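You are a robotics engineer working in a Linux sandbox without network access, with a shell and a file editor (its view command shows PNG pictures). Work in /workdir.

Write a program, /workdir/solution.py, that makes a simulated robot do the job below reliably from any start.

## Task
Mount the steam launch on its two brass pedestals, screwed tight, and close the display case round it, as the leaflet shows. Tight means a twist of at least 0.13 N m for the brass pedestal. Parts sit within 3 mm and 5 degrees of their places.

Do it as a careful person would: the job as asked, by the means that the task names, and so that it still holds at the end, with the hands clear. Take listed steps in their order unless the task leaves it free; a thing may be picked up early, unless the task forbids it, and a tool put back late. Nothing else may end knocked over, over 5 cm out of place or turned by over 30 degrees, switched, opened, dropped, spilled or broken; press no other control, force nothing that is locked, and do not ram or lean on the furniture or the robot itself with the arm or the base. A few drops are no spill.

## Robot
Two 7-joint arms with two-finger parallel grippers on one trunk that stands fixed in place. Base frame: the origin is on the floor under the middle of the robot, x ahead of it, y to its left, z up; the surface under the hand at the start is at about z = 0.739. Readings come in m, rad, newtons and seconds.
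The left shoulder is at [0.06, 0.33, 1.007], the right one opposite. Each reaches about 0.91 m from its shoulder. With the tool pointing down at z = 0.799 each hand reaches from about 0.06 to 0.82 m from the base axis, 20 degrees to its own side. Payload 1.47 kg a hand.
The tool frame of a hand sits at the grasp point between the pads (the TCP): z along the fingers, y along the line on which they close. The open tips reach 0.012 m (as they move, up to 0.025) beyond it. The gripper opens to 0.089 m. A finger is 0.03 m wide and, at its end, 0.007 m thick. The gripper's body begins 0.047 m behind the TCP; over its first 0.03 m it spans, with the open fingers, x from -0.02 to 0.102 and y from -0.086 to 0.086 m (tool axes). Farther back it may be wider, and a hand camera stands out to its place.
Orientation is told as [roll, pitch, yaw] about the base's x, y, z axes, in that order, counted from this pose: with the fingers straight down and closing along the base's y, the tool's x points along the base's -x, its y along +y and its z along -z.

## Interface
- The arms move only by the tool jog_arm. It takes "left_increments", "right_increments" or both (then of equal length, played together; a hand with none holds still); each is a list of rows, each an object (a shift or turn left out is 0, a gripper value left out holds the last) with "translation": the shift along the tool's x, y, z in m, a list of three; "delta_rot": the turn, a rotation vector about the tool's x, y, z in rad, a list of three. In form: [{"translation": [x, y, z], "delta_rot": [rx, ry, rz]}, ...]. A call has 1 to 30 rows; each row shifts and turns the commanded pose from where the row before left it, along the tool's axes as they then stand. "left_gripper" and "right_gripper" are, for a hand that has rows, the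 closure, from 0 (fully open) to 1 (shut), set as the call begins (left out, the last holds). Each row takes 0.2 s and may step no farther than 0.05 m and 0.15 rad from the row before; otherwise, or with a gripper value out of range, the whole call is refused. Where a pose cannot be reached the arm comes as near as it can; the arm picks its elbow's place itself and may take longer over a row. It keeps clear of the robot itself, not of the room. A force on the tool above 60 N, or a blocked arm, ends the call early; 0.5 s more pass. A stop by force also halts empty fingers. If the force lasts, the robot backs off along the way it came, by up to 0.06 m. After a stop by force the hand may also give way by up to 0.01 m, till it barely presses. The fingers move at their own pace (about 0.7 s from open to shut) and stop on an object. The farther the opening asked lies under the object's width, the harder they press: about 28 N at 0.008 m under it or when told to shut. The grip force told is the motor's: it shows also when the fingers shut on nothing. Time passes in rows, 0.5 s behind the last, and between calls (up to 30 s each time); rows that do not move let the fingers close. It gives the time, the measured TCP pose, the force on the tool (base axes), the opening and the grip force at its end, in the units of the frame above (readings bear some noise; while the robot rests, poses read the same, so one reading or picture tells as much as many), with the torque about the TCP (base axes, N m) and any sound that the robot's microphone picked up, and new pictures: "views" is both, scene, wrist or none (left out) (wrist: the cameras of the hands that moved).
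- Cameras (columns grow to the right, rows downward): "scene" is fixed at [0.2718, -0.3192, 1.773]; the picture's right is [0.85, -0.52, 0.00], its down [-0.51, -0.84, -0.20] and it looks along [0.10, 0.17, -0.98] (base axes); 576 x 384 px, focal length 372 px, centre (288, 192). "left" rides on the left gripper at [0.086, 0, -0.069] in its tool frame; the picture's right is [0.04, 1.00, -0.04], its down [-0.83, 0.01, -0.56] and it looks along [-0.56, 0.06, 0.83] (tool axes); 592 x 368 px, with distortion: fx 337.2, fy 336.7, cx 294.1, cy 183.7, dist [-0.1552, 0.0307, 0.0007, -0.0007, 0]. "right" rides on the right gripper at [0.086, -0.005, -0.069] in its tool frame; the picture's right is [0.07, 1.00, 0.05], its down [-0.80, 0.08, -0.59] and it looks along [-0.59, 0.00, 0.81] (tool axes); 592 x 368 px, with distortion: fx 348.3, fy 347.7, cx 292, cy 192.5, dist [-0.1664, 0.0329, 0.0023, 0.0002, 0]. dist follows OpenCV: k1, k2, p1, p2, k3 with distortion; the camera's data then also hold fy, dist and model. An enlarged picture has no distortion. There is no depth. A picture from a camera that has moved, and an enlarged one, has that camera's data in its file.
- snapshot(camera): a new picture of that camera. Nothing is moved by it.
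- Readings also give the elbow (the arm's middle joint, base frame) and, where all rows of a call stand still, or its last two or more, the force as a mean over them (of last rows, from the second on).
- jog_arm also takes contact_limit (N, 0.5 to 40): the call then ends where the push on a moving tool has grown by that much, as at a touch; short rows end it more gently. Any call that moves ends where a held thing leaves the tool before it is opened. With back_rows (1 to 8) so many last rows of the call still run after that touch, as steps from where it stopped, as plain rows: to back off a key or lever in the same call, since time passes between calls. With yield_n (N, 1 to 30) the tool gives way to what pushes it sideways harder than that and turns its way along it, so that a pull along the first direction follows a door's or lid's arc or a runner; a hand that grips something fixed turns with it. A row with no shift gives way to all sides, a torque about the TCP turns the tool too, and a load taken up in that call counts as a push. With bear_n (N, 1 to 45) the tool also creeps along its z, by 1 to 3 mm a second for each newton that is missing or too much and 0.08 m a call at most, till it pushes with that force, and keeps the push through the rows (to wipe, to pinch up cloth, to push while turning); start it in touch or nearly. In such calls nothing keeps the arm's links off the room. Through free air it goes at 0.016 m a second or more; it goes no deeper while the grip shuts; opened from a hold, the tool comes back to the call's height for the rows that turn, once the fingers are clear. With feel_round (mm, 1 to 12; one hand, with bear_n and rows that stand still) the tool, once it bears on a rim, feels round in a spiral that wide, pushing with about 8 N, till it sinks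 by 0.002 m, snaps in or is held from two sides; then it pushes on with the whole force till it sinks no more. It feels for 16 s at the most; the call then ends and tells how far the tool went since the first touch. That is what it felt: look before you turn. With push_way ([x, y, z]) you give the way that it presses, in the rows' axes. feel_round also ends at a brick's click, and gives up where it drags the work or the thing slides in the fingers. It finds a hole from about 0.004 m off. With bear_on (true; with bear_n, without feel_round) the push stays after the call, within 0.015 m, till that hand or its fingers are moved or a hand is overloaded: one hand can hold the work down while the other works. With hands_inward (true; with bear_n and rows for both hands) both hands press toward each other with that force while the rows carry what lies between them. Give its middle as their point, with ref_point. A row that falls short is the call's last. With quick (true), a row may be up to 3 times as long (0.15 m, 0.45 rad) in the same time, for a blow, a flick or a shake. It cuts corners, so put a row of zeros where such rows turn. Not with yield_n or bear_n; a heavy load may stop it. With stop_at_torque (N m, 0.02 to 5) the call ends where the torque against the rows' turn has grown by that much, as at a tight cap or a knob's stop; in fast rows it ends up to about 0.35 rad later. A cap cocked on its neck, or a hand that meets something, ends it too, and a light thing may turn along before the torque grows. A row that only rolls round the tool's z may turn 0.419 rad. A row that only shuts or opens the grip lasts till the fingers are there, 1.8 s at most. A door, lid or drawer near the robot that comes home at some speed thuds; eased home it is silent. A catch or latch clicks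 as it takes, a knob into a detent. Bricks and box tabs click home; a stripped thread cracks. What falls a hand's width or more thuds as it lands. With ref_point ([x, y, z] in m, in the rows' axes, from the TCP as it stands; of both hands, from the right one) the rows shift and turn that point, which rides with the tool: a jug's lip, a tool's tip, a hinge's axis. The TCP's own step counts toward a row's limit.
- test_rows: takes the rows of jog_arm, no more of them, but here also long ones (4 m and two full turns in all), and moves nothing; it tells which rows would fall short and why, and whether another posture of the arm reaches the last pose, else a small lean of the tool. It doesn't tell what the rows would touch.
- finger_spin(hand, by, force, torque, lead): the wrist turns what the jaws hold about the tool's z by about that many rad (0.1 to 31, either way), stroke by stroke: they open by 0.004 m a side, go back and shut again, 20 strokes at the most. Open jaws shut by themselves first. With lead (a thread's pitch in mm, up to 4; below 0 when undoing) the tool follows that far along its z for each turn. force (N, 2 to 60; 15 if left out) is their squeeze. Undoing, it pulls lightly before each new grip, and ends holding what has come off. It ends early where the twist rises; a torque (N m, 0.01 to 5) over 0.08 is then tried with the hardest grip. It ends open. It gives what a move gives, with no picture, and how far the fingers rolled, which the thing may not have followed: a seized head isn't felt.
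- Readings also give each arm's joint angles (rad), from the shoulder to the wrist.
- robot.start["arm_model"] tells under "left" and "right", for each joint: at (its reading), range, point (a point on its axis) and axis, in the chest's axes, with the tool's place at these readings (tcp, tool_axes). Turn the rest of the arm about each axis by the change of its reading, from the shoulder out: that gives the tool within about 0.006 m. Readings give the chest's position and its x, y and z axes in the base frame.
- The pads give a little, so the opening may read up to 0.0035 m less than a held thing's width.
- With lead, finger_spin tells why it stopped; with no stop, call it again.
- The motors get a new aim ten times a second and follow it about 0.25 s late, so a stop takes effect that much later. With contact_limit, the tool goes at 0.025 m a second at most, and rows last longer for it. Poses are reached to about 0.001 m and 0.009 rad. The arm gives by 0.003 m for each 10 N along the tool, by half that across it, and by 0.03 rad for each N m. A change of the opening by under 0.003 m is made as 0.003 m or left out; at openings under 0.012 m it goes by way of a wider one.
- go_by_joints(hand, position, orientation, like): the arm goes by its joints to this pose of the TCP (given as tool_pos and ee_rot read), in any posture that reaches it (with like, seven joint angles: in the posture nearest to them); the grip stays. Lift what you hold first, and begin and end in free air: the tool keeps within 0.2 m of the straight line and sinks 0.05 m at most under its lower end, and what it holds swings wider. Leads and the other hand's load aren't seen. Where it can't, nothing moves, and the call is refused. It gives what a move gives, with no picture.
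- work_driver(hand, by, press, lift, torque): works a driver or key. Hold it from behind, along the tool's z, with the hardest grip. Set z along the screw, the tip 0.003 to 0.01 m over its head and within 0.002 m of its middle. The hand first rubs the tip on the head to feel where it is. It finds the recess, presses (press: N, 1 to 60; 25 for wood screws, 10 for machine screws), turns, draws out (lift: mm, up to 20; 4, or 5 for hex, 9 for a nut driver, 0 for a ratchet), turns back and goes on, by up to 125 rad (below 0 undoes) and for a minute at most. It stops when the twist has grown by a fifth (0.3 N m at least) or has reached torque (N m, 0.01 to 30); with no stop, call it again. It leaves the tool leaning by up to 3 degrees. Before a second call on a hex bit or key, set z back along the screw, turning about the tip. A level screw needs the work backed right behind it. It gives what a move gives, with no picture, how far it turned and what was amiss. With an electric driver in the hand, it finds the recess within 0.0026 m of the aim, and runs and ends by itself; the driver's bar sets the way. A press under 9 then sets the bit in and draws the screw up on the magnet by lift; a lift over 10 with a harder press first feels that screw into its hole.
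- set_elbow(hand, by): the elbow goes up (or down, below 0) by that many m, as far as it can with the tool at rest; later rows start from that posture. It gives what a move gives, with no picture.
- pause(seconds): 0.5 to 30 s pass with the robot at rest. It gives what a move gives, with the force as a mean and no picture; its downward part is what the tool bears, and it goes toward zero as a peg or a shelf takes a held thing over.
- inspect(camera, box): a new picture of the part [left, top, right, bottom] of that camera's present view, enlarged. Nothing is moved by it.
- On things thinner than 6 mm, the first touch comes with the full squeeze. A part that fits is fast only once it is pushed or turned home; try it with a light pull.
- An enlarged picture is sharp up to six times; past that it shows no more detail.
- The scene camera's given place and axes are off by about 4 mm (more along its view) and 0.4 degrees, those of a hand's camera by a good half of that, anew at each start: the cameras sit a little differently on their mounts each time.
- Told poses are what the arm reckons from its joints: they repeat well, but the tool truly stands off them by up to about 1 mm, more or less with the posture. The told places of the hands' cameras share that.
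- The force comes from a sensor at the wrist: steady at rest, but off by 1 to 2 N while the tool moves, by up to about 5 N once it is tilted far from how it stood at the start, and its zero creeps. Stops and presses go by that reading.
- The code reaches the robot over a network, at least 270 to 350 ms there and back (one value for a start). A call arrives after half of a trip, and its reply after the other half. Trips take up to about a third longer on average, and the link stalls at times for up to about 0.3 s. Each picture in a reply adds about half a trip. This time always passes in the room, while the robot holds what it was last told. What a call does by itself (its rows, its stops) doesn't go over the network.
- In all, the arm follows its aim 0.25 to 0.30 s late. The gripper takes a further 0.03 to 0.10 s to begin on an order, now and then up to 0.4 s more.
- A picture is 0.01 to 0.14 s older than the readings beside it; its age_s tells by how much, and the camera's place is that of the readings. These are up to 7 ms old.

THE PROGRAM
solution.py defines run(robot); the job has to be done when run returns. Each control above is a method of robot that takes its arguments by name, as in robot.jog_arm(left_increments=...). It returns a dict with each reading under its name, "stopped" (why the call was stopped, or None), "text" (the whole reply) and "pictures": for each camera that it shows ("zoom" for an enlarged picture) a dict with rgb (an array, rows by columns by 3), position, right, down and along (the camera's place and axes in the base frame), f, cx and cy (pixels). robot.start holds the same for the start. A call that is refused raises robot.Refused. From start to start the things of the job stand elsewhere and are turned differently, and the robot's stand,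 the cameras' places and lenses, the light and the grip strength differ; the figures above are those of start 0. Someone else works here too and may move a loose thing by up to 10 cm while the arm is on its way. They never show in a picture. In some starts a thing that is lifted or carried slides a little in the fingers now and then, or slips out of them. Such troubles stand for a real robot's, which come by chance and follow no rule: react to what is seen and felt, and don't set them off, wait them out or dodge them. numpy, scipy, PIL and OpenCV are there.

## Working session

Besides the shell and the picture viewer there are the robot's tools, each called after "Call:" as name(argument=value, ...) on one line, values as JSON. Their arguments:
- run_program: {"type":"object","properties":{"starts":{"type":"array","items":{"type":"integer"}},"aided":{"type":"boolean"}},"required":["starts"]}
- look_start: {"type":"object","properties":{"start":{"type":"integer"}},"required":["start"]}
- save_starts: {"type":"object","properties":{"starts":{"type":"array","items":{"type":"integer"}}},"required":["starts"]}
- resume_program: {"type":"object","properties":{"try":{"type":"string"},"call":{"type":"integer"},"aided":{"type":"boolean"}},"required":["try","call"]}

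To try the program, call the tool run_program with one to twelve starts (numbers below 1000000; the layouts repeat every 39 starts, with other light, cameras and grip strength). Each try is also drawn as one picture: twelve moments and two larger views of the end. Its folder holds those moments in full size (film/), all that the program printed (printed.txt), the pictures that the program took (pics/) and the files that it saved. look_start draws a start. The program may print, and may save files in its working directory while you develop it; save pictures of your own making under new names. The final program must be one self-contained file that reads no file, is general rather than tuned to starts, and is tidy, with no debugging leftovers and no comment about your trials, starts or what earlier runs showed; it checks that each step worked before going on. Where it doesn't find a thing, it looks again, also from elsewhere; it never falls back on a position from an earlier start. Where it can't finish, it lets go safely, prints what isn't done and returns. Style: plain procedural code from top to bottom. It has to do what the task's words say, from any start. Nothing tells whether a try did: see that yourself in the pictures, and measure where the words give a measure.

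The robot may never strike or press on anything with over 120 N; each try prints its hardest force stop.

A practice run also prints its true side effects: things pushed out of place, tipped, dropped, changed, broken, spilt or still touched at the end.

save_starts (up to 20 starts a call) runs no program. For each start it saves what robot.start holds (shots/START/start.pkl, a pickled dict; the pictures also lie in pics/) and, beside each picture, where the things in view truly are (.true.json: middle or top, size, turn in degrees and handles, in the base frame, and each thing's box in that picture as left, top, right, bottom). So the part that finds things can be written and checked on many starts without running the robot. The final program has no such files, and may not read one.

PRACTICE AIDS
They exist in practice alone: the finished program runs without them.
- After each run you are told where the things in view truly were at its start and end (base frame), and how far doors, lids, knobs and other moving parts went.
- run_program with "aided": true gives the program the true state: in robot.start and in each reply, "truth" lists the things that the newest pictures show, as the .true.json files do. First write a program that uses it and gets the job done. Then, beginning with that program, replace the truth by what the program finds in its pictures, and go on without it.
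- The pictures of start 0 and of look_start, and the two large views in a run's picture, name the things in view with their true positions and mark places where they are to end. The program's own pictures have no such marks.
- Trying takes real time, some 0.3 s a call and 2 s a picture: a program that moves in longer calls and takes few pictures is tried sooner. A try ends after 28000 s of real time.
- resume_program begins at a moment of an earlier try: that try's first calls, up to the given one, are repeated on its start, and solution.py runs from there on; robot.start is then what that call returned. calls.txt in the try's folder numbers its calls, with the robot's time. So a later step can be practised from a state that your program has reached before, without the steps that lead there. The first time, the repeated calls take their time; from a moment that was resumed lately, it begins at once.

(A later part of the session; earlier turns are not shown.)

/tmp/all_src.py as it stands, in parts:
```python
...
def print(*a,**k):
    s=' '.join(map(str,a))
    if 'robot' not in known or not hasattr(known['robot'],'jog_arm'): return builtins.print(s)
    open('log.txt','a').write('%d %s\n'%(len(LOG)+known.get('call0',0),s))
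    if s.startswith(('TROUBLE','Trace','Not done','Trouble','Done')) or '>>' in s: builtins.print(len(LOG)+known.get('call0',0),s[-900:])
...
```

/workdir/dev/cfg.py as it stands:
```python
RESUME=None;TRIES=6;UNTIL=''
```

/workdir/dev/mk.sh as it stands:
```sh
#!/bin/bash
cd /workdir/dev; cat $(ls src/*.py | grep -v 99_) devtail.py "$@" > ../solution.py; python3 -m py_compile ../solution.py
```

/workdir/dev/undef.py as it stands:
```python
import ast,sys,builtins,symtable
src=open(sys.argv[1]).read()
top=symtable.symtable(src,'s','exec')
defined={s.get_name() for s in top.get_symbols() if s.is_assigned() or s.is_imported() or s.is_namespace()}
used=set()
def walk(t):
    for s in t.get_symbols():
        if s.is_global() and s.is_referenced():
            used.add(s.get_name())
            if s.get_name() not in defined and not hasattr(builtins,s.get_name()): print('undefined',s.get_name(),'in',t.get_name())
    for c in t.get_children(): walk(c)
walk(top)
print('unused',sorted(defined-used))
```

```bash
cd /workdir; ls; ls runs | tail -30; ls runs/050_start132; cat runs/050_start132/printed.txt | head -40; head -20 runs/050_start132/calls.txt
```

```text
__pycache__
dev
pics
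runs
shots
solution.py
start0
046_start110
046_start111
047_start103
047_start105
047_start108
047_start110
048_start105
048_start112
048_start113
048_start114
048_start115
048_start116
048_start117
048_start118
048_start119
048_start120
048_start121
048_start123
049_start123
050_start124
050_start125
050_start126
050_start127
050_start128
050_start129
050_start130
050_start132
050_start133
050_start134
050_start135
calls.txt
ck_end.pkl
ck_p1.pkl
ck_p2.pkl
ck_peds.pkl
ck_secure.pkl
ck_survey.pkl
ck_t294.pkl
ck_t365.pkl
ck_t444.pkl
ck_t512.pkl
ck_t593.pkl
ck_t661.pkl
data.pkl
film
film.png
log.txt
pics
printed.txt
solution.py
4    [4] >> heard: thud
294 Trouble: the launch is not to be found
365 Trouble: the launch is not to be found
444 Trouble: the launch is not to be found
512 Trouble: the launch is not to be found
593 Trouble: the launch is not to be found
661 Trouble: the launch is not to be found
1 2.5 s jog_arm
2 2.8 s snapshot
3 4.0 s go_by_joints
4 6.7 s jog_arm
5 6.9 s snapshot
6 11.7 s jog_arm
7 14.4 s jog_arm
8 14.7 s snapshot
9 19.2 s jog_arm
10 20.8 s go_by_joints
11 23.6 s jog_arm
12 23.9 s snapshot
13 32.2 s go_by_joints
14 35.4 s jog_arm
15 40.8 s jog_arm
16 41.1 s inspect
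17 43.3 s jog_arm
18 43.6 s inspect
19 48.0 s jog_arm
20 48.3 s inspect
```

```bash
cd /workdir/dev; wc -l src/*; cat lg; cat res.sh; cat final.sh
```

```text
    28 src/00_head.py
    79 src/10_geom.py
   197 src/20_arm.py
    67 src/30_solids.py
   191 src/35_things.py
    92 src/40_camera.py
   145 src/45_colour.py
   117 src/50_fit.py
   174 src/55_glass.py
   286 src/60_plan.py
   169 src/65_grips.py
   294 src/70_find.py
   215 src/80_handle.py
   139 src/81_relay.py
   150 src/82_pedestal.py
    90 src/84_case.py
    87 src/90_job.py
    13 src/99_run.py
  2533 total
#!/bin/bash
grep -v "  elbow\|  stroke\|  tight\|checkpoint t${4:+\\|$4}" /workdir/runs/$1/log.txt | awk "\$1>=${2:-0} && \$1<=${3:-9999}" | sed 's/  */ /g;s/\[ /[/g;s/; the commanded.*//;s/np.float64//g' | cut -c1-150
#!/bin/bash
cd /workdir/dev; if [ "$1" = none ]; then echo "RESUME=None;TRIES=${2:-1};UNTIL='$3'" > cfg.py; else echo "RESUME='$(ls /workdir/runs/$1/ck_$2.pkl)';TRIES=${3:-1};UNTIL='$4'" > cfg.py; grep "checkpoint $2 " -h /workdir/runs/$1/*.txt; fi; ./mk.sh cfg.py exp9.py
#!/bin/bash
cd /workdir/dev; python3 - "${1:-/workdir/solution.py}" <<'P'
import glob,re,sys
s='\n\n\n'.join(open(f).read().strip('\n') for f in sorted(glob.glob('src/*.py')))
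s='\n'.join(l for l in s.split('\n') if not l.endswith('# DEV'))+'\n'
open(sys.argv[1],'w').write(re.sub(r'\n{4,}','\n\n\n',s))
P
python3 undef.py ${1:-/workdir/solution.py}; awk 'length>120{print FILENAME":"NR" long "length}' ${1:-/workdir/solution.py}; wc -l ${1:-/workdir/solution.py}
```

View /workdir/runs/050_start132/film.png

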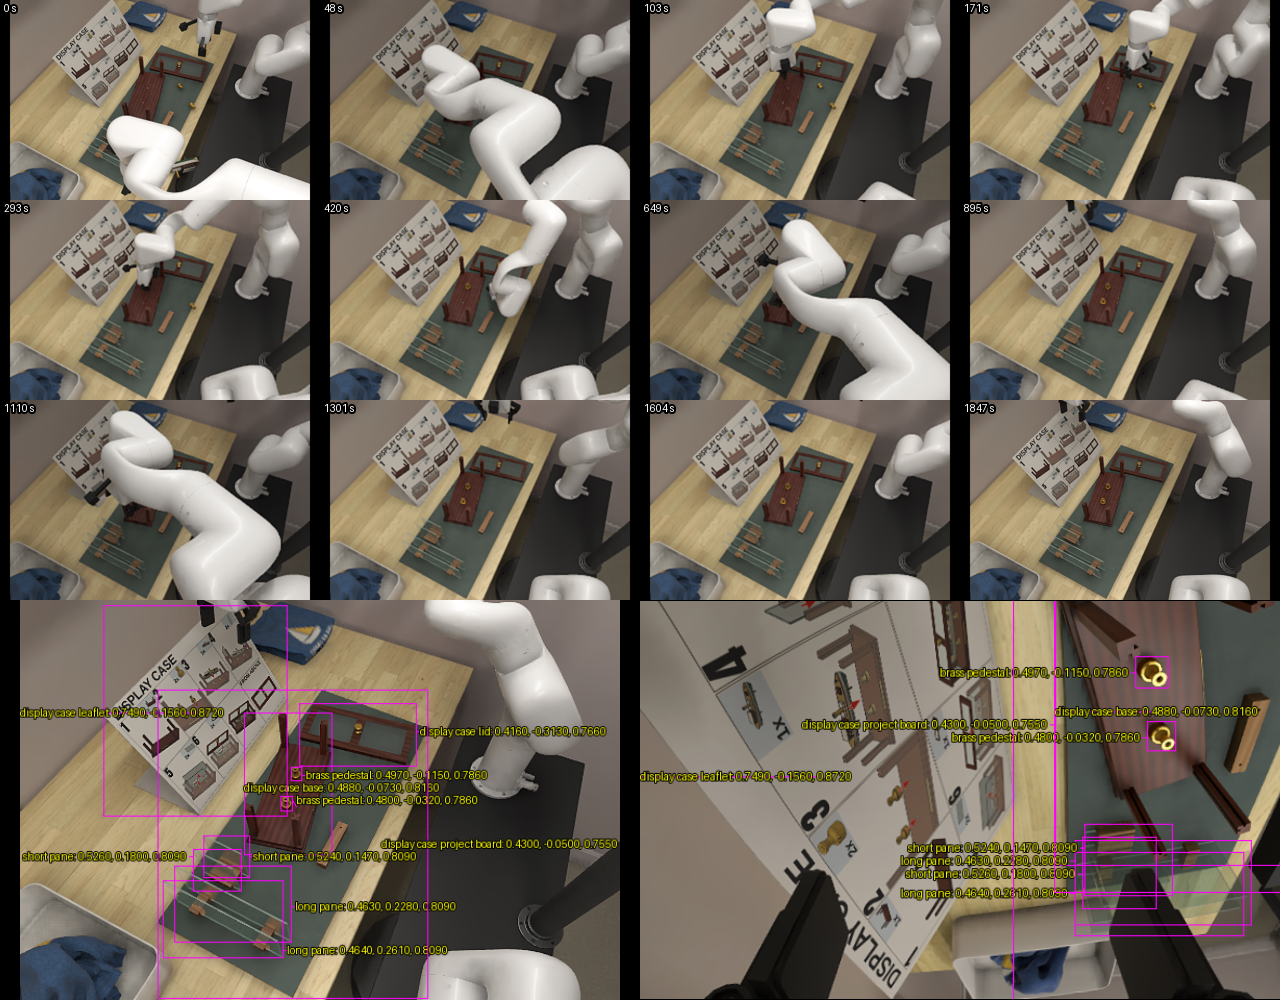

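```bash
cd /workdir; ls runs/050_start132/pics | head -20; ls runs/050_start132/film; head -30 runs/050_start132/log.txt | cut -c1-200
```

```text
000_left.json
000_left.png
000_right.json
000_right.png
000_scene.json
000_scene.png
002_left.json
002_left.png
006_right.json
006_right.png
010_left.json
010_left.png
015_right.json
015_right.png
021_zoom.json
021_zoom.png
023_zoom.json
023_zoom.png
026_zoom.json
026_zoom.png
00_0s.png
01_48s.png
02_103s.png
03_171s.png
04_293s.png
05_420s.png
06_649s.png
07_895s.png
08_1110s.png
09_1301s.png
10_1604s.png
11_1847s.png
3    elbow right [ 0.07 -0.72  0.07  2.63  0.06  1.32  0.01] [ 0.14 -0.72  0.02  2.63  0.03  1.32  0.05] 0.24 [0. 0. 0.] mm [0. 0. 0.] mrad
4    [4] >> heard: thud
5 board [ 4.64  0.22 -0.  ] mm [-0.  -0.  -4.8] mrad 0.8853383458646616 0.9982121561123866
10    elbow right [-0.25 -0.62 -0.33  2.28 -0.19  1.46  0.24] [-0.71 -0.58  0.    2.28  0.    1.44  0.04] 4.35 [-0.01  0.28  0.4 ] mm [2. 0. 2.] mrad
12    hunt base 0.58 [ 60. -22.  -2.] 1.0
12    rough base 0.81 err [-2.2  0.4 -2.5]
12    hunt lid 0.27 [  -0. -269.    0.] 1.0
12    rough lid 0.78 err [-2.3 -5.3 -2.6]
12    hunt launch 0.14 [136. 443. -11.] 0.84
12    rough launch 0.39 err [145.9 -90.5 746.9]
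13    elbow right [-0.28 -0.77  0.57  2.31  0.3   1.32  0.16] [ 0.56 -0.61  0.    2.32 -0.16  1.29  0.6 ] 19.02 [-0.22  0.37  0.59] mm [ 3.2 -1.  -0.9] mrad
23    elbow left [ 0.53  0.76  0.67  1.14 -0.7   1.25 -2.16] [ 0.9   0.66  0.04  1.17 -0.24  1.13 -2.35] 21.4 [-0.75  0.05 -0.41] mm [0. 0. 0.] mrad
25 calib left 0.95 0.9909 [ 0.98 -1.08 -2.25 -1.56  1.83 -3.31 -1.23] [ 0.48 -1.9   5.33] mm [0.  0.  1.5] mrad
27    glance base [0.89] [-0. -0. -0.] mm [-0. -0.  0.] mrad err [-0.3  0.1  0.7]
34    elbow right [ 0.14 -0.74 -0.57  2.26 -0.37  1.54  0.45] [-0.71 -0.59  0.    2.28  0.    1.44  0.04] 17.83 [ 0.01 -0.14  0.1 ] mm [ 0.  3. -1.] mrad
37    elbow right [-0.38  0.26  0.97  1.51 -0.23  1.53  1.34] [ 0.42  0.17  0.03  1.51 -0.03  1.51  1.18] 17.41 [ 0.01 -0.3   0.29] mm [-2.  -1.8 -5.1] mrad
45 calib right 0.91 0.9904 [-1.38 -2.6   0.44 -5.7  -4.4  -3.94 -0.68] [-0.53  0.96 -0.88] mm [-0.   0.   1.1] mrad
47    glance base [0.96] [-0. -0. -0.] mm [-0. -0.  0.] mrad err [-1.1 -0.6 -0.2]
51 touch 0.7505304493526423 0.9909 [ 0.98 -1.18 -2.14 -1.59  1.87 -3.39 -1.08] err [-0.3  0.1  0.5]
51 touch 0.7508412302515095 0.9897 [-1.47 -1.92  0.36 -4.68 -4.31 -3.88 -2.82] err [-1.1 -0.6  0.8]
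51 board 0.92 err [-0.7 -0.6  0.1]
51    hunt lid 0.28 [   0. -264.    1.] 1.0
51    rough lid 0.96 err [-1.  -0.7  1.2]
51    hunt launch 0.14 [134. 441.  -6.] 0.86
51    rough launch 0.32 err [132.3 -96.9 763.6]
51    hunt pedestal 1 0.65 [ -67. -150.    0.] 0.85
51    hunt pedestal 2 0.43 [-169.  -69.   -5.] 0.62
54 plate 0.4664818
58    elbow left [ 0.41 -0.88 -0.7   2.24 -0.52  1.63 -1.46] [-0.68 -0.58 -0.02  2.28 -0.    1.44 -2.03] 36.3 [-0.02  0.1   0.3 ] mm [ 0.  1. -2.] mrad
63    elbow left [-0.19 -0.11  0.62  1.96  0.    1.33 -1.16] [ 0.46 -0.09 -0.    1.97 -0.06  1.33 -1.11] 3.01 [-0.07  0.19  0.31] mm [ 0.1 -0.   1. ] mrad
```

```bash
cd /workdir/runs/050_start132; python3 -c "
from PIL import Image
ims=[Image.open(p).convert('RGB') for p in ['film/00_0s.png','pics/000_scene.png','pics/000_left.png','pics/002_left.png']]
print([i.size for i in ims])
W=Image.new('RGB',(1240,800))
for k,i in enumerate(ims):
    i.thumbnail((620,400)); W.paste(i,((k%2)*620,(k//2)*400))
W.save('/tmp/m.png')"
```

```text
[(640, 400), (576, 384), (592, 368), (592, 368)]
```

View /tmp/m.png

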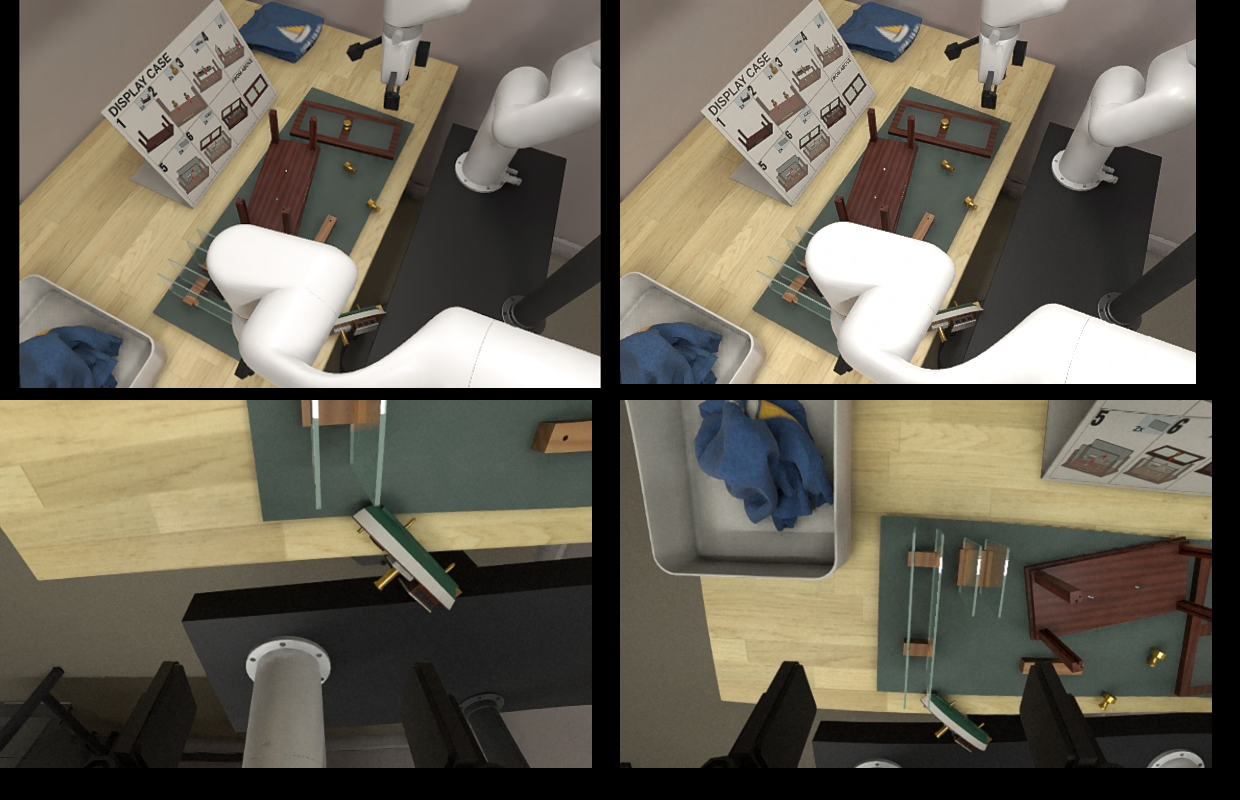

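```bash
cd /workdir/dev; ./lg 050_start134 195 290
```

```text
214 glance base [0.79, 0.79] [0.16 0.08 0. ] mm [-0. -0. -3.7] mrad err [-0.9 -0.1 0.4]
215 glance pedestal 2 [0.92] [0. -0.01 0.13] mm [-0. 0. 44.6] mrad err [-0.3 0.2 -0.4]
216 == checkpoint p2 call 216 t 580.9 cpu 72
216 == checkpoint peds call 216 t 580.9 cpu 72
216 plan launch [('right', -0.01, 0.0), ('left', -0.05, 0.0), ('right', -1.0, 1.0)]
221 measure launch right 0.88 err [0.1 0.1 0.3] 1.0
221 plan launch [('right', -0.01, 0.0), ('left', -0.17, 0.0), ('right', -1.0, 1.0)]
223 glance launch [0.87] [-0.04 -0.08 -0.06] mm [0. 0. 0.] mrad err [-0. 0.1 0.2]
226 grip launch right 45.6 46.7 0 [0.51 -0.39 -0.63] mm [4.9 -0.4 -3.2] mrad [0. 1.1 0. ]
226 inward launch 90.0 90.0 0 0.25
230 glance base [0.1, 0.15] [-0.01 -0.06 0. ] mm [-0. 0. -0.4] mrad err [-16.8 -4.1 0.4]
238 measure base left 0.89 err [0.4 -0.1 0.4] 1.0
239 Trouble: the base has moved
243 glance base [0.94, 0.94] [-0.01 -0.02 -0. ] mm [0. 0. -0.4] mrad err [0.4 -0.1 0.4]
244 in hand launch 0.65 [-11.12 -5.4 3.27] mm [-182.6 309.9 13. ] mrad err [-1. 0.3 1. ]
246 in hand launch 0.81 [0.08 -10.12 -3.03] mm [-236.1 -23.2 4.1] mrad err [0.3 0.8 -0.2]
247 [247] >> right hand out of reach, approached as far as the arm can: row 1 (row 1: the arm is stretched; short by 0.005 m and 0.087 rad)
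247 Trouble: the right hand was stopped on its way
252 down 1.0 [-1.37 1.34 -1.25] mm [4.3 5.9 -2.8] mrad [-0.2 0.3 3.4]
261 measure base left 0.93 err [-0. -0. 0.4] 1.0
261 plan launch [('left', -0.18, 0.0), ('right', -0.26, 0.25), ('left', -1.09, 1.0)]
265 measure launch left 0.94 err [0.1 0.1 0.4] 0.684
265 plan launch [('left', -1.21, 1.17)]
267 glance launch [0.9] [0.14 -0.09 0.03] mm [-0. 0. -0.] mrad err [0.1 -0.1 0.5]
270 grip launch left 51.2 50.85 0 [0.55 -0.01 0.61] mm [1.2 -2.6 2.7] mrad [0.3 0.3 0.7]
270 inward launch 90.0 15.0 0 0.6
274 glance base [0.93, 0.94] [0.04 -0.24 0. ] mm [0. -0. 0.3] mrad err [0.2 0.1 0.4]
275 in hand launch 0.89 [-0.09 -0.86 -0.39] mm [0.7 -1.2 -2.5] mrad err [0.1 0.5 -0. ]
277 in hand launch 0.88 [0.44 0.31 -0.46] mm [-2.2 -1.1 3.1] mrad err [0.1 0. 0.3]
278 over [0.62 -0.15 4.54] mm [1.3 -2.3 -0.9] mrad
280 in hand launch 0.88 [-0.58 0.05 0.37] mm [0.6 3.8 1.4] mrad err [0.3 -0.2 0.4]
280 feel (0, 0, 0) [-0.28 0.07 -10.2 ] mm [1.9 -0.5 0.2] mrad [0.1 0.1 -0.4] [-0.04, 0.05, 0.03]
284 push [-0.34 -0.06 0.12] mm [4.9 -0.5 1.2] mrad [-3.4 2. 10.1]
```

```bash
cd /workdir/dev; ./lg 050_start130 325 385
```

```text
325 measure long pane 1 left 1.04 err [-0.8 0.1 0. ] 1.0
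325 plan long pane 1 [('left', -0.24, 0.2), ('right', -0.4, 0.4)]
327 glance long pane 1 [0.95] [-0. -0.15 0. ] mm [0. 0. -0.] mrad err [-0.8 -0. 0. ]
330 grip long pane 1 left 2.8 2.94 0 [0.32 0.04 -0.17] mm [-4.5 0.7 0.3] mrad [-0.4 0.5 1.2]
333 glance base [0.7, 0.71] [0.04 0.16 -0. ] mm [0. 0. 0.6] mrad err [-0.3 0.2 -0.5]
333 watch ((0.62), array([0.47, -0.13, 1.14]))
335 watch base 0.92 [0.74 -0.1 -0.1 ] mm [1.1 -0.4 -1. ] mrad
335 in hand long pane 1 0.82 [-0.36 0. -0.31] mm [0. 0.7 0. ] mrad err [-0.1 0.2 -0.7]
337 watch base 0.93 [0.76 -0.1 -0.13] mm [0.7 -0.2 -0.3] mrad
337 in hand long pane 1 0.86 [0.4 0. -0.45] mm [0. 3.3 0. ] mrad err [0.3 0. -1.4]
338 over [-0.29 0.91 4.95] mm [5.9 0.8 -4.8] mrad
340 watch base 0.93 [0.73 -0.01 -0.02] mm [2. -0.1 -1.3] mrad
340 in hand long pane 1 0.8 [-0.72 -0. -4.86] mm [-0. 6.7 0. ] mrad err [-0.3 0.4 -7.1]
340 feel (0, 0, 0) [-0.89 0.28 -15.51] mm [2. 5.5 -2. ] mrad [-0.3 -0.5 0.1] [0.2, -0.28, 0.09]
342 down [-1.54 -0.2 -5.56] mm [3. 10.5 -3.2] mrad [-1.4 2. 4.2] [0.72, -0.05, 0.07]
350 confirm long pane 1 0.78 0.91 [-2.25 0.78 4.83] mm [0. 52.4 -8.7] mrad
350 Trouble: the long pane 1 does not sit in its place
350 plan long pane 1 [('right', -0.01, 0.0), ('left', -0.24, 0.2)]
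350 plan long pane 1 [('right', -0.0, 0.0), ('left', -0.0, 0.0)]
350 plan long pane 2 [('left', -0.01, 0.0), ('right', -0.62, 0.6)]
355 measure long pane 2 left 1.3 err [-0. 0.2 0.4] 1.0
355 plan long pane 2 [('left', -0.01, 0.0), ('right', -0.62, 0.6)]
357 glance long pane 2 [0.95] [-0. 0.18 0. ] mm [0. -0. -0.] mrad err [-0.1 0.3 0.4]
360 grip long pane 2 left 2.8 2.94 0 [0.2 0.24 -0.38] mm [4.3 -1.5 -1.3] mrad [-1.2 0.2 2.3]
363 glance base [0.79, 0.78] [-0. 0.31 0. ] mm [0. -0. -2.3] mrad err [0. 0.3 -0.5]
363 watch ((0.09), array([0.37, -0.07, 1.1 ]))
366 watch base 0.8 [1.44 -0.31 -0.08] mm [0.3 -2.1 -1.4] mrad
366 in hand long pane 2 0.83 [-0.28 -0. -0.24] mm [-0. -1.5 0. ] mrad err [0.6 1.1 0.2]
369 watch base 0.83 [1.47 -0.2 -0.2 ] mm [-0.1 -2.1 -1.9] mrad
369 in hand long pane 2 0.89 [0.11 -0. 0.23] mm [-0. 0.8 -0. ] mrad err [-0.5 0.4 0.3]
370 over [-0.23 0.21 5. ] mm [2. -2.2 1.1] mrad
372 watch base 0.83 [1.45 0.03 0.17] mm [2.1 -1.9 -1. ] mrad
372 in hand long pane 2 0.81 [-0.17 -0. -0.14] mm [-0. -0. 0.] mrad err [-0.1 0.7 -0.4]
372 feel (0, 0, 0) [-0.01 0.07 -10.74] mm [2. -2.2 1.1] mrad [-1. 0. -0.2] [0.0, -0.11, -0.02]
380 down [0.1 0.34 0.21] mm [2. -0.2 -0.9] mrad [-3.8 1.9 9. ] [0.19, 0.0, -0.04]
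```

```bash
cd /workdir/dev; ./lg 050_start130 380 600 | tail -50; cat src/20_arm.py
```

```text
380 down [0.1 0.34 0.21] mm [2. -0.2 -0.9] mrad [-3.8 1.9 9. ] [0.19, 0.0, -0.04]
387 confirm long pane 2 0.82 0.96 [-0. 0.27 -0.74] mm [0. 0. 3.3] mrad
387 == checkpoint l2 call 387 t 972.4 cpu 128
387 plan long pane 1 [('right', -0.01, 0.0), ('left', -0.25, 0.2)]
387 plan long pane 2 [('right', -0.48, 0.0), ('left', -0.72, 0.2)]
387 plan long pane 1 [('right', -0.37, 0.0), ('left', -0.37, 0.0)]
387 plan long pane 1 [('right', -0.01, 0.0), ('left', -0.25, 0.2)]
392 measure long pane 1 right 0.96 err [0.7 -11.8 -1.5] 1.0
392 plan long pane 1 [('right', -0.01, 0.0), ('left', -0.25, 0.2)]
394 glance long pane 1 [0.91] [-0. -0.02 0. ] mm [0. -0. 0.] mrad err [0.7 -11.7 -1.5]
397 grip long pane 1 right 2.8 2.94 0 [-0.14 -0.61 -0.03] mm [2.3 -0.2 0.5] mrad [-0.6 0.1 0.2]
400 glance base [0.93, 0.93] [0.08 -0.14 -0. ] mm [-0. -0. -0.9] mrad err [-0.1 0.6 -0.5]
400 watch ((0.09), array([0.43, -0.05, 1.05]))
405 watch base 0.76 [-0.14 0.01 -0.12] mm [-0.7 -0.9 1.4] mrad
405 in hand long pane 1 0.56 [-2.19 0. 0.56] mm [0. -2.2 -0. ] mrad err [1.2 -14.2 -0.8]
407 watch base 0.91 [-0.25 0.22 -0.05] mm [-0.1 -0.4 1. ] mrad
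407 in hand long pane 1 0.71 [9.81 0. 0.16] mm [0. 0.1 0. ] mrad err [0.1 -4.2 -0.7]
408 over [0.23 0.23 5.09] mm [2. -0.8 -0.7] mrad
413 watch base 0.89 [-0.17 0.24 -0.13] mm [-0.1 -0.5 1.2] mrad
413 in hand long pane 1 0.76 [4.26 0. 0.03] mm [0. -2.5 0. ] mrad err [0.1 -0.2 -1. ]
413 feel (0, 0, 0) [5.68 -0.55 -2.37] mm [-0. -19.3 -0.7] mrad [-1.2 -0.4 4.2] [0.39, -0.02, 0.06]
415 over [-0.64 -0.46 5.23] mm [-4. 5.7 -1.7] mrad
417 watch base 0.88 [-0.22 0.21 -0.13] mm [0.1 -0.4 0.9] mrad
417 in hand long pane 1 0.8 [-0.11 0. 0. ] mm [0. -0.1 0. ] mrad err [0. 0. -0.8]
417 feel (0, 0.8, 0) [-0.5 -0.4 -10.17] mm [-6. 5.6 -1.6] mrad [-0.3 0.7 -0.2] [-0.09, -0.16, 0.01]
424 down [-0.67 -0.42 -0.17] mm [-5. 0.6 -0.7] mrad [-0.7 0.5 7.2] [-0.04, 0.03, 0.04]
432 confirm long pane 1 0.87 0.98 [0.02 0.35 -0.02] mm [-0. -0.3 0.8] mrad
432 == checkpoint l1 call 432 t 1074.6 cpu 146
432 == checkpoint longs call 432 t 1074.6 cpu 146
432 plan lid [('right', -0.0, 0.0)]
437 measure lid right 0.98 err [-0. -0.3 -0.6] 1.0
437 plan lid [('right', -0.0, 0.0)]
439 glance lid [0.93] [0.03 -0.29 0.24] mm [-0. -0. 0.] mrad err [0.2 -0.5 -0.4]
442 grip lid right 21.2 21.22 0 [0.6 0.16 0.25] mm [-5.3 0.7 1.6] mrad [-0.8 1. 0.9]
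444 in hand lid 0.96 [0.17 0.01 -0.04] mm [0.8 -4.9 2.3] mrad err [-0.2 -0.9 0.3]
446 glance base [0.76, 0.76] [0.18 0.38 0. ] mm [0. -0. -0.7] mrad err [0.2 0. -0.5]
447 in hand lid 0.95 [-0.57 0.01 0.16] mm [-2.9 -0.2 7.3] mrad err [0.7 -0.7 0.2]
448 over [-0.36 -0.26 5.48] mm [-3.4 5.9 2.1] mrad
452 in hand lid 0.95 [0.4 0.28 -0.19] mm [6.8 -4.4 -6.7] mrad err [0.4 -0. -0.6]
452 feel (0, 0, 0) [-0.08 -0.17 -6.51] mm [3.4 1.4 -2.6] mrad [-1.7 0.3 4.4] [-0.17, -0.13, 0.06]
455 push [-0.08 -0.22 0.12] mm [2.4 1.4 -2.6] mrad [-4.5 -1.6 9.9]
462 confirm lid 0.73 0.91 [-0.24 -0.14 0.29] mm [7.8 -0.1 -2.8] mrad
462 == checkpoint lid call 462 t 1126.8 cpu 151
463 Done
463 == checkpoint end call 463 t 1131.7 cpu 151
# ---------------------------------------------------------------- the arms

def measure_arm(start, hand):
    """The arm's joints, tool and link lengths with all joints at zero, in the base frame."""
    model = start["arm_model"][hand]
    moved = shift(start["chest position"])
    points, axes = [], []
    for point, axis, at in zip(model["point"], model["axis"], model["at"]):
        points.append(carry(moved, point))
        axes.append(moved[:3, :3] @ unit(axis))
        moved = moved @ turn_about(point, -at * unit(axis))
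    tool = moved @ pose(Rotation.from_matrix(np.transpose(model["tool_axes"])).as_matrix(), model["tcp"])
    return {"points": np.array(points), "axes": np.array(axes), "tool": tool, "range": np.array(model["range"]),
            "upper": points[3] - points[1], "fore": points[5] - points[3], "wrist": tool[:3, 3] - points[5]}


def arm_at(hand, joints):
    """Elbow, wrist and tool pose at these joint angles."""
    arm = known["arm"][hand]
    moved, places = np.eye(4), []
    for point, axis, angle in zip(arm["points"], arm["axes"], joints):
        places.append(carry(moved, point))
        moved = moved @ turn_about(point, angle * axis)
    return places[3], places[5], moved @ arm["tool"]


def postures(hand, tools):
    """For each tool pose, with the elbow up: joint angles, reach to spare, elbow and wrist."""
    arm = known["arm"][hand]
    tools = np.reshape(tools, (-1, 4, 4))
    shoulder = arm["points"][1]
    upper, fore = np.linalg.norm(arm["upper"]), np.linalg.norm(arm["fore"])
    upper_lean, fore_lean = (np.arctan2(arm[link][0], arm[link][2]) for link in ("upper", "fore"))
    along = tools[:, :3, 2]
    heel = tools[:, :3, 3] - arm["wrist"][2] * along - shoulder
    forearm = unit(heel * (1, 1, 0))
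    for _ in range(10):
        hinge = unit(np.cross(forearm, along))
        inward = np.cross(hinge, along)
        wrist = heel - arm["wrist"][0] * inward
        span = np.linalg.norm(wrist, axis=1)
        outward = unit(wrist * (1, 1, 0))
        slope = np.arccos(wrist[:, 2] / span)
        upper_slope = slope - np.arccos(np.clip((upper ** 2 + span ** 2 - fore ** 2) / (2 * upper * span), -1, 1))
        fore_slope = slope + np.arccos(np.clip((fore ** 2 + span ** 2 - upper ** 2) / (2 * fore * span), -1, 1))
        pitch = (fore_slope - fore_lean)[:, None]
        forearm = np.sin(pitch) * outward + np.cos(pitch) * Z
    side = np.cross(Z, outward)

    def signed(a, b, axis):
        return np.arctan2(np.sum(np.cross(a, b) * axis, 1), np.sum(a * b, 1))

    joints = np.stack([np.arctan2(outward[:, 1], outward[:, 0]), upper_slope - upper_lean, 0 * span,
                       pitch[:, 0] - upper_slope + upper_lean, signed(side, hinge, forearm),
                       signed(forearm, along, hinge), signed(-inward, tools[:, :3, 0], along)], 1)
    joints *= np.sign(arm["axes"].sum(1))
    elbow = upper * (np.sin(upper_slope)[:, None] * outward + np.cos(upper_slope)[:, None] * Z)
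    return joints, upper + fore - span, elbow + shoulder, wrist + shoulder


def act(control, **arguments):
    """Call one of the robot's controls and keep track of what is held and mounted."""
    reply = getattr(known["robot"], control)(**arguments)
    known["reading"].update(reply)
    for name, seat in known["mounted"].items():
        known["at"][name] = known["at"]["base"] @ seat
    for hand, (name, grip) in known["held"].items():
        known["at"][name] = tool_pose(hand) @ grip
        if opening(hand) < 0.4 * known["width"]:
            known.update(held={}, aim={arm: tool_pose(arm) for arm in HANDS})
            known["lost"].add(name)
            raise Trouble(f"the {name} slipped out of the fingers")
    return reply


def tool_pose(hand):
    reading = known["reading"]
    return pose(Rotation.from_euler("xyz", reading[hand + "_ee_rot"]).as_matrix() @ TOOL_DOWN,
                reading[hand + "_tool_pos"])


def shoulder_of(hand):
    return known["arm"][hand]["points"][1]


def joints_of(hand):
    return np.array(known["reading"][hand + "_joint angles"])


def opening(hand):
    return known["reading"][hand + "_grip_width"]


def force(hand):
    return np.array(known["reading"][hand + "_contact_force"])


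def twist(hand):
    return known["reading"][hand + "_wrist_torque"][2]


def follow(hand, path, width=None, **options):
    """Send one row for each pose of the path. True if nothing stopped it."""
    if width is not None:
        options[hand + "_gripper"] = float(np.clip(1 - width / FULL_OPENING, 0, 1))
    for first in range(0, len(path), 30):
        rows = []
        for goal in path[first:first + 30]:
            step = inverse(known["aim"][hand]) @ goal
            rows.append({"translation": step[:3, 3].round(7).tolist(), "delta_rot": turn_of(step).round(7).tolist()})
            known["aim"][hand] = goal
        reply = act("jog_arm", **{hand + "_increments": rows}, **options)
        if reply["stopped"] or "out of reach" in reply["text"]:
            known["aim"][hand] = tool_pose(hand)
            return False
    return True


def line(a, b, step=0.04, swing=0.13):
    distance, angle = apart(a, b)
    count = max(1, int(np.ceil(max(distance / step, angle / swing))))
    return [between(a, b, (i + 1) / count) for i in range(count)]


def move(hand, goal, step=0.04, swing=0.13, **options):
    return follow(hand, line(known["aim"][hand], goal, step, swing), **options)


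def steady(hand, share):
    """The motors move in small steps, so a single reading tells only roughly where the tool is aimed."""
    known["aim"][hand] = between(known["aim"][hand], tool_pose(hand), share)


def glide(hand, goal, step=0.03):
    """Go straight to a goal in free air."""
    if not move(hand, goal, step):
        raise Trouble(f"the {hand} hand was stopped on its way")
    steady(hand, 0.4)


def lift(hand, height, step=0.012, up=Z):
    return move(hand, raised(known["aim"][hand], height, up), step)


def press(hand, newtons, idle, most=0.012, up=Z):
    """Push down, by the most at most, till the upward force is that much over its idle reading. True if it is."""
    start = known["aim"][hand]
    while (missing := newtons - force(hand) @ up + idle) > 0 and over(start, known["aim"][hand], up) < most:
        if not lift(hand, -np.clip(0.4 * missing, 1.2, 3) * MM, 0.0015, up):
            raise Trouble(f"the {hand} hand could not press on")
    return missing <= 0


def lower(hand, depth, newtons, step=0.004, up=Z):
    """Go straight down by the depth or till the tool rests on something. True if it went all the way.

    On a slanting or level way, the tool rides up on what it brushes.
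    """
    idle, goal = force(hand) @ up, raised(known["aim"][hand], -depth, up)
    while over(known["aim"][hand], goal, up) > 0 and not move(hand, goal, step, contact_limit=newtons):
        if "row's line" not in known["reading"]["text"]:
            raise Trouble(f"the {hand} hand was stopped on its way down")
        touch = tool_pose(hand)
        goal = raised(goal, max(0, over(touch, goal) - over(touch, goal, up) * up[2]))
        known["aim"][hand] = pose(touch[:3, :3], goal[:3, 3] + over(touch, goal, up) * up)
        if press(hand, newtons, idle, (1.5 + 0.4 * newtons) * MM, up) or over(touch, tool_pose(hand), up) < MM:
            return False
    return True


def relieve(hand):
    """Stop pushing down."""
    if (give := over(tool_pose(hand), known["aim"][hand])) > MM:
        lift(hand, give)


def set_fingers(hand, width):
    follow(hand, [known["aim"][hand]] * 2, width)


def camera_pose(picture):
    axes = np.transpose([picture["right"], picture["down"], picture["along"]])
    return pose(Rotation.from_matrix(axes).as_matrix(), picture["position"])


def wake(robot):
    start = robot.start
    known.clear()
    known.update(robot=robot, reading=dict(start), lens=start["pictures"], size=1.01, leaflet=0, pushed=np.eye(4),
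                 at={}, held={}, taken={}, mounted={}, lost=set(), felt={}, parked={}, tried=[], failed=[],
                 done=[],  # DEV
                 fix={camera: np.zeros(7) for camera in start["pictures"]},
                 arm={hand: measure_arm(start, hand) for hand in HANDS})
    known["aim"] = {hand: tool_pose(hand) for hand in HANDS}
    known["mount"] = {hand: inverse(tool_pose(hand)) @ camera_pose(start["pictures"][hand]) for hand in HANDS}
```

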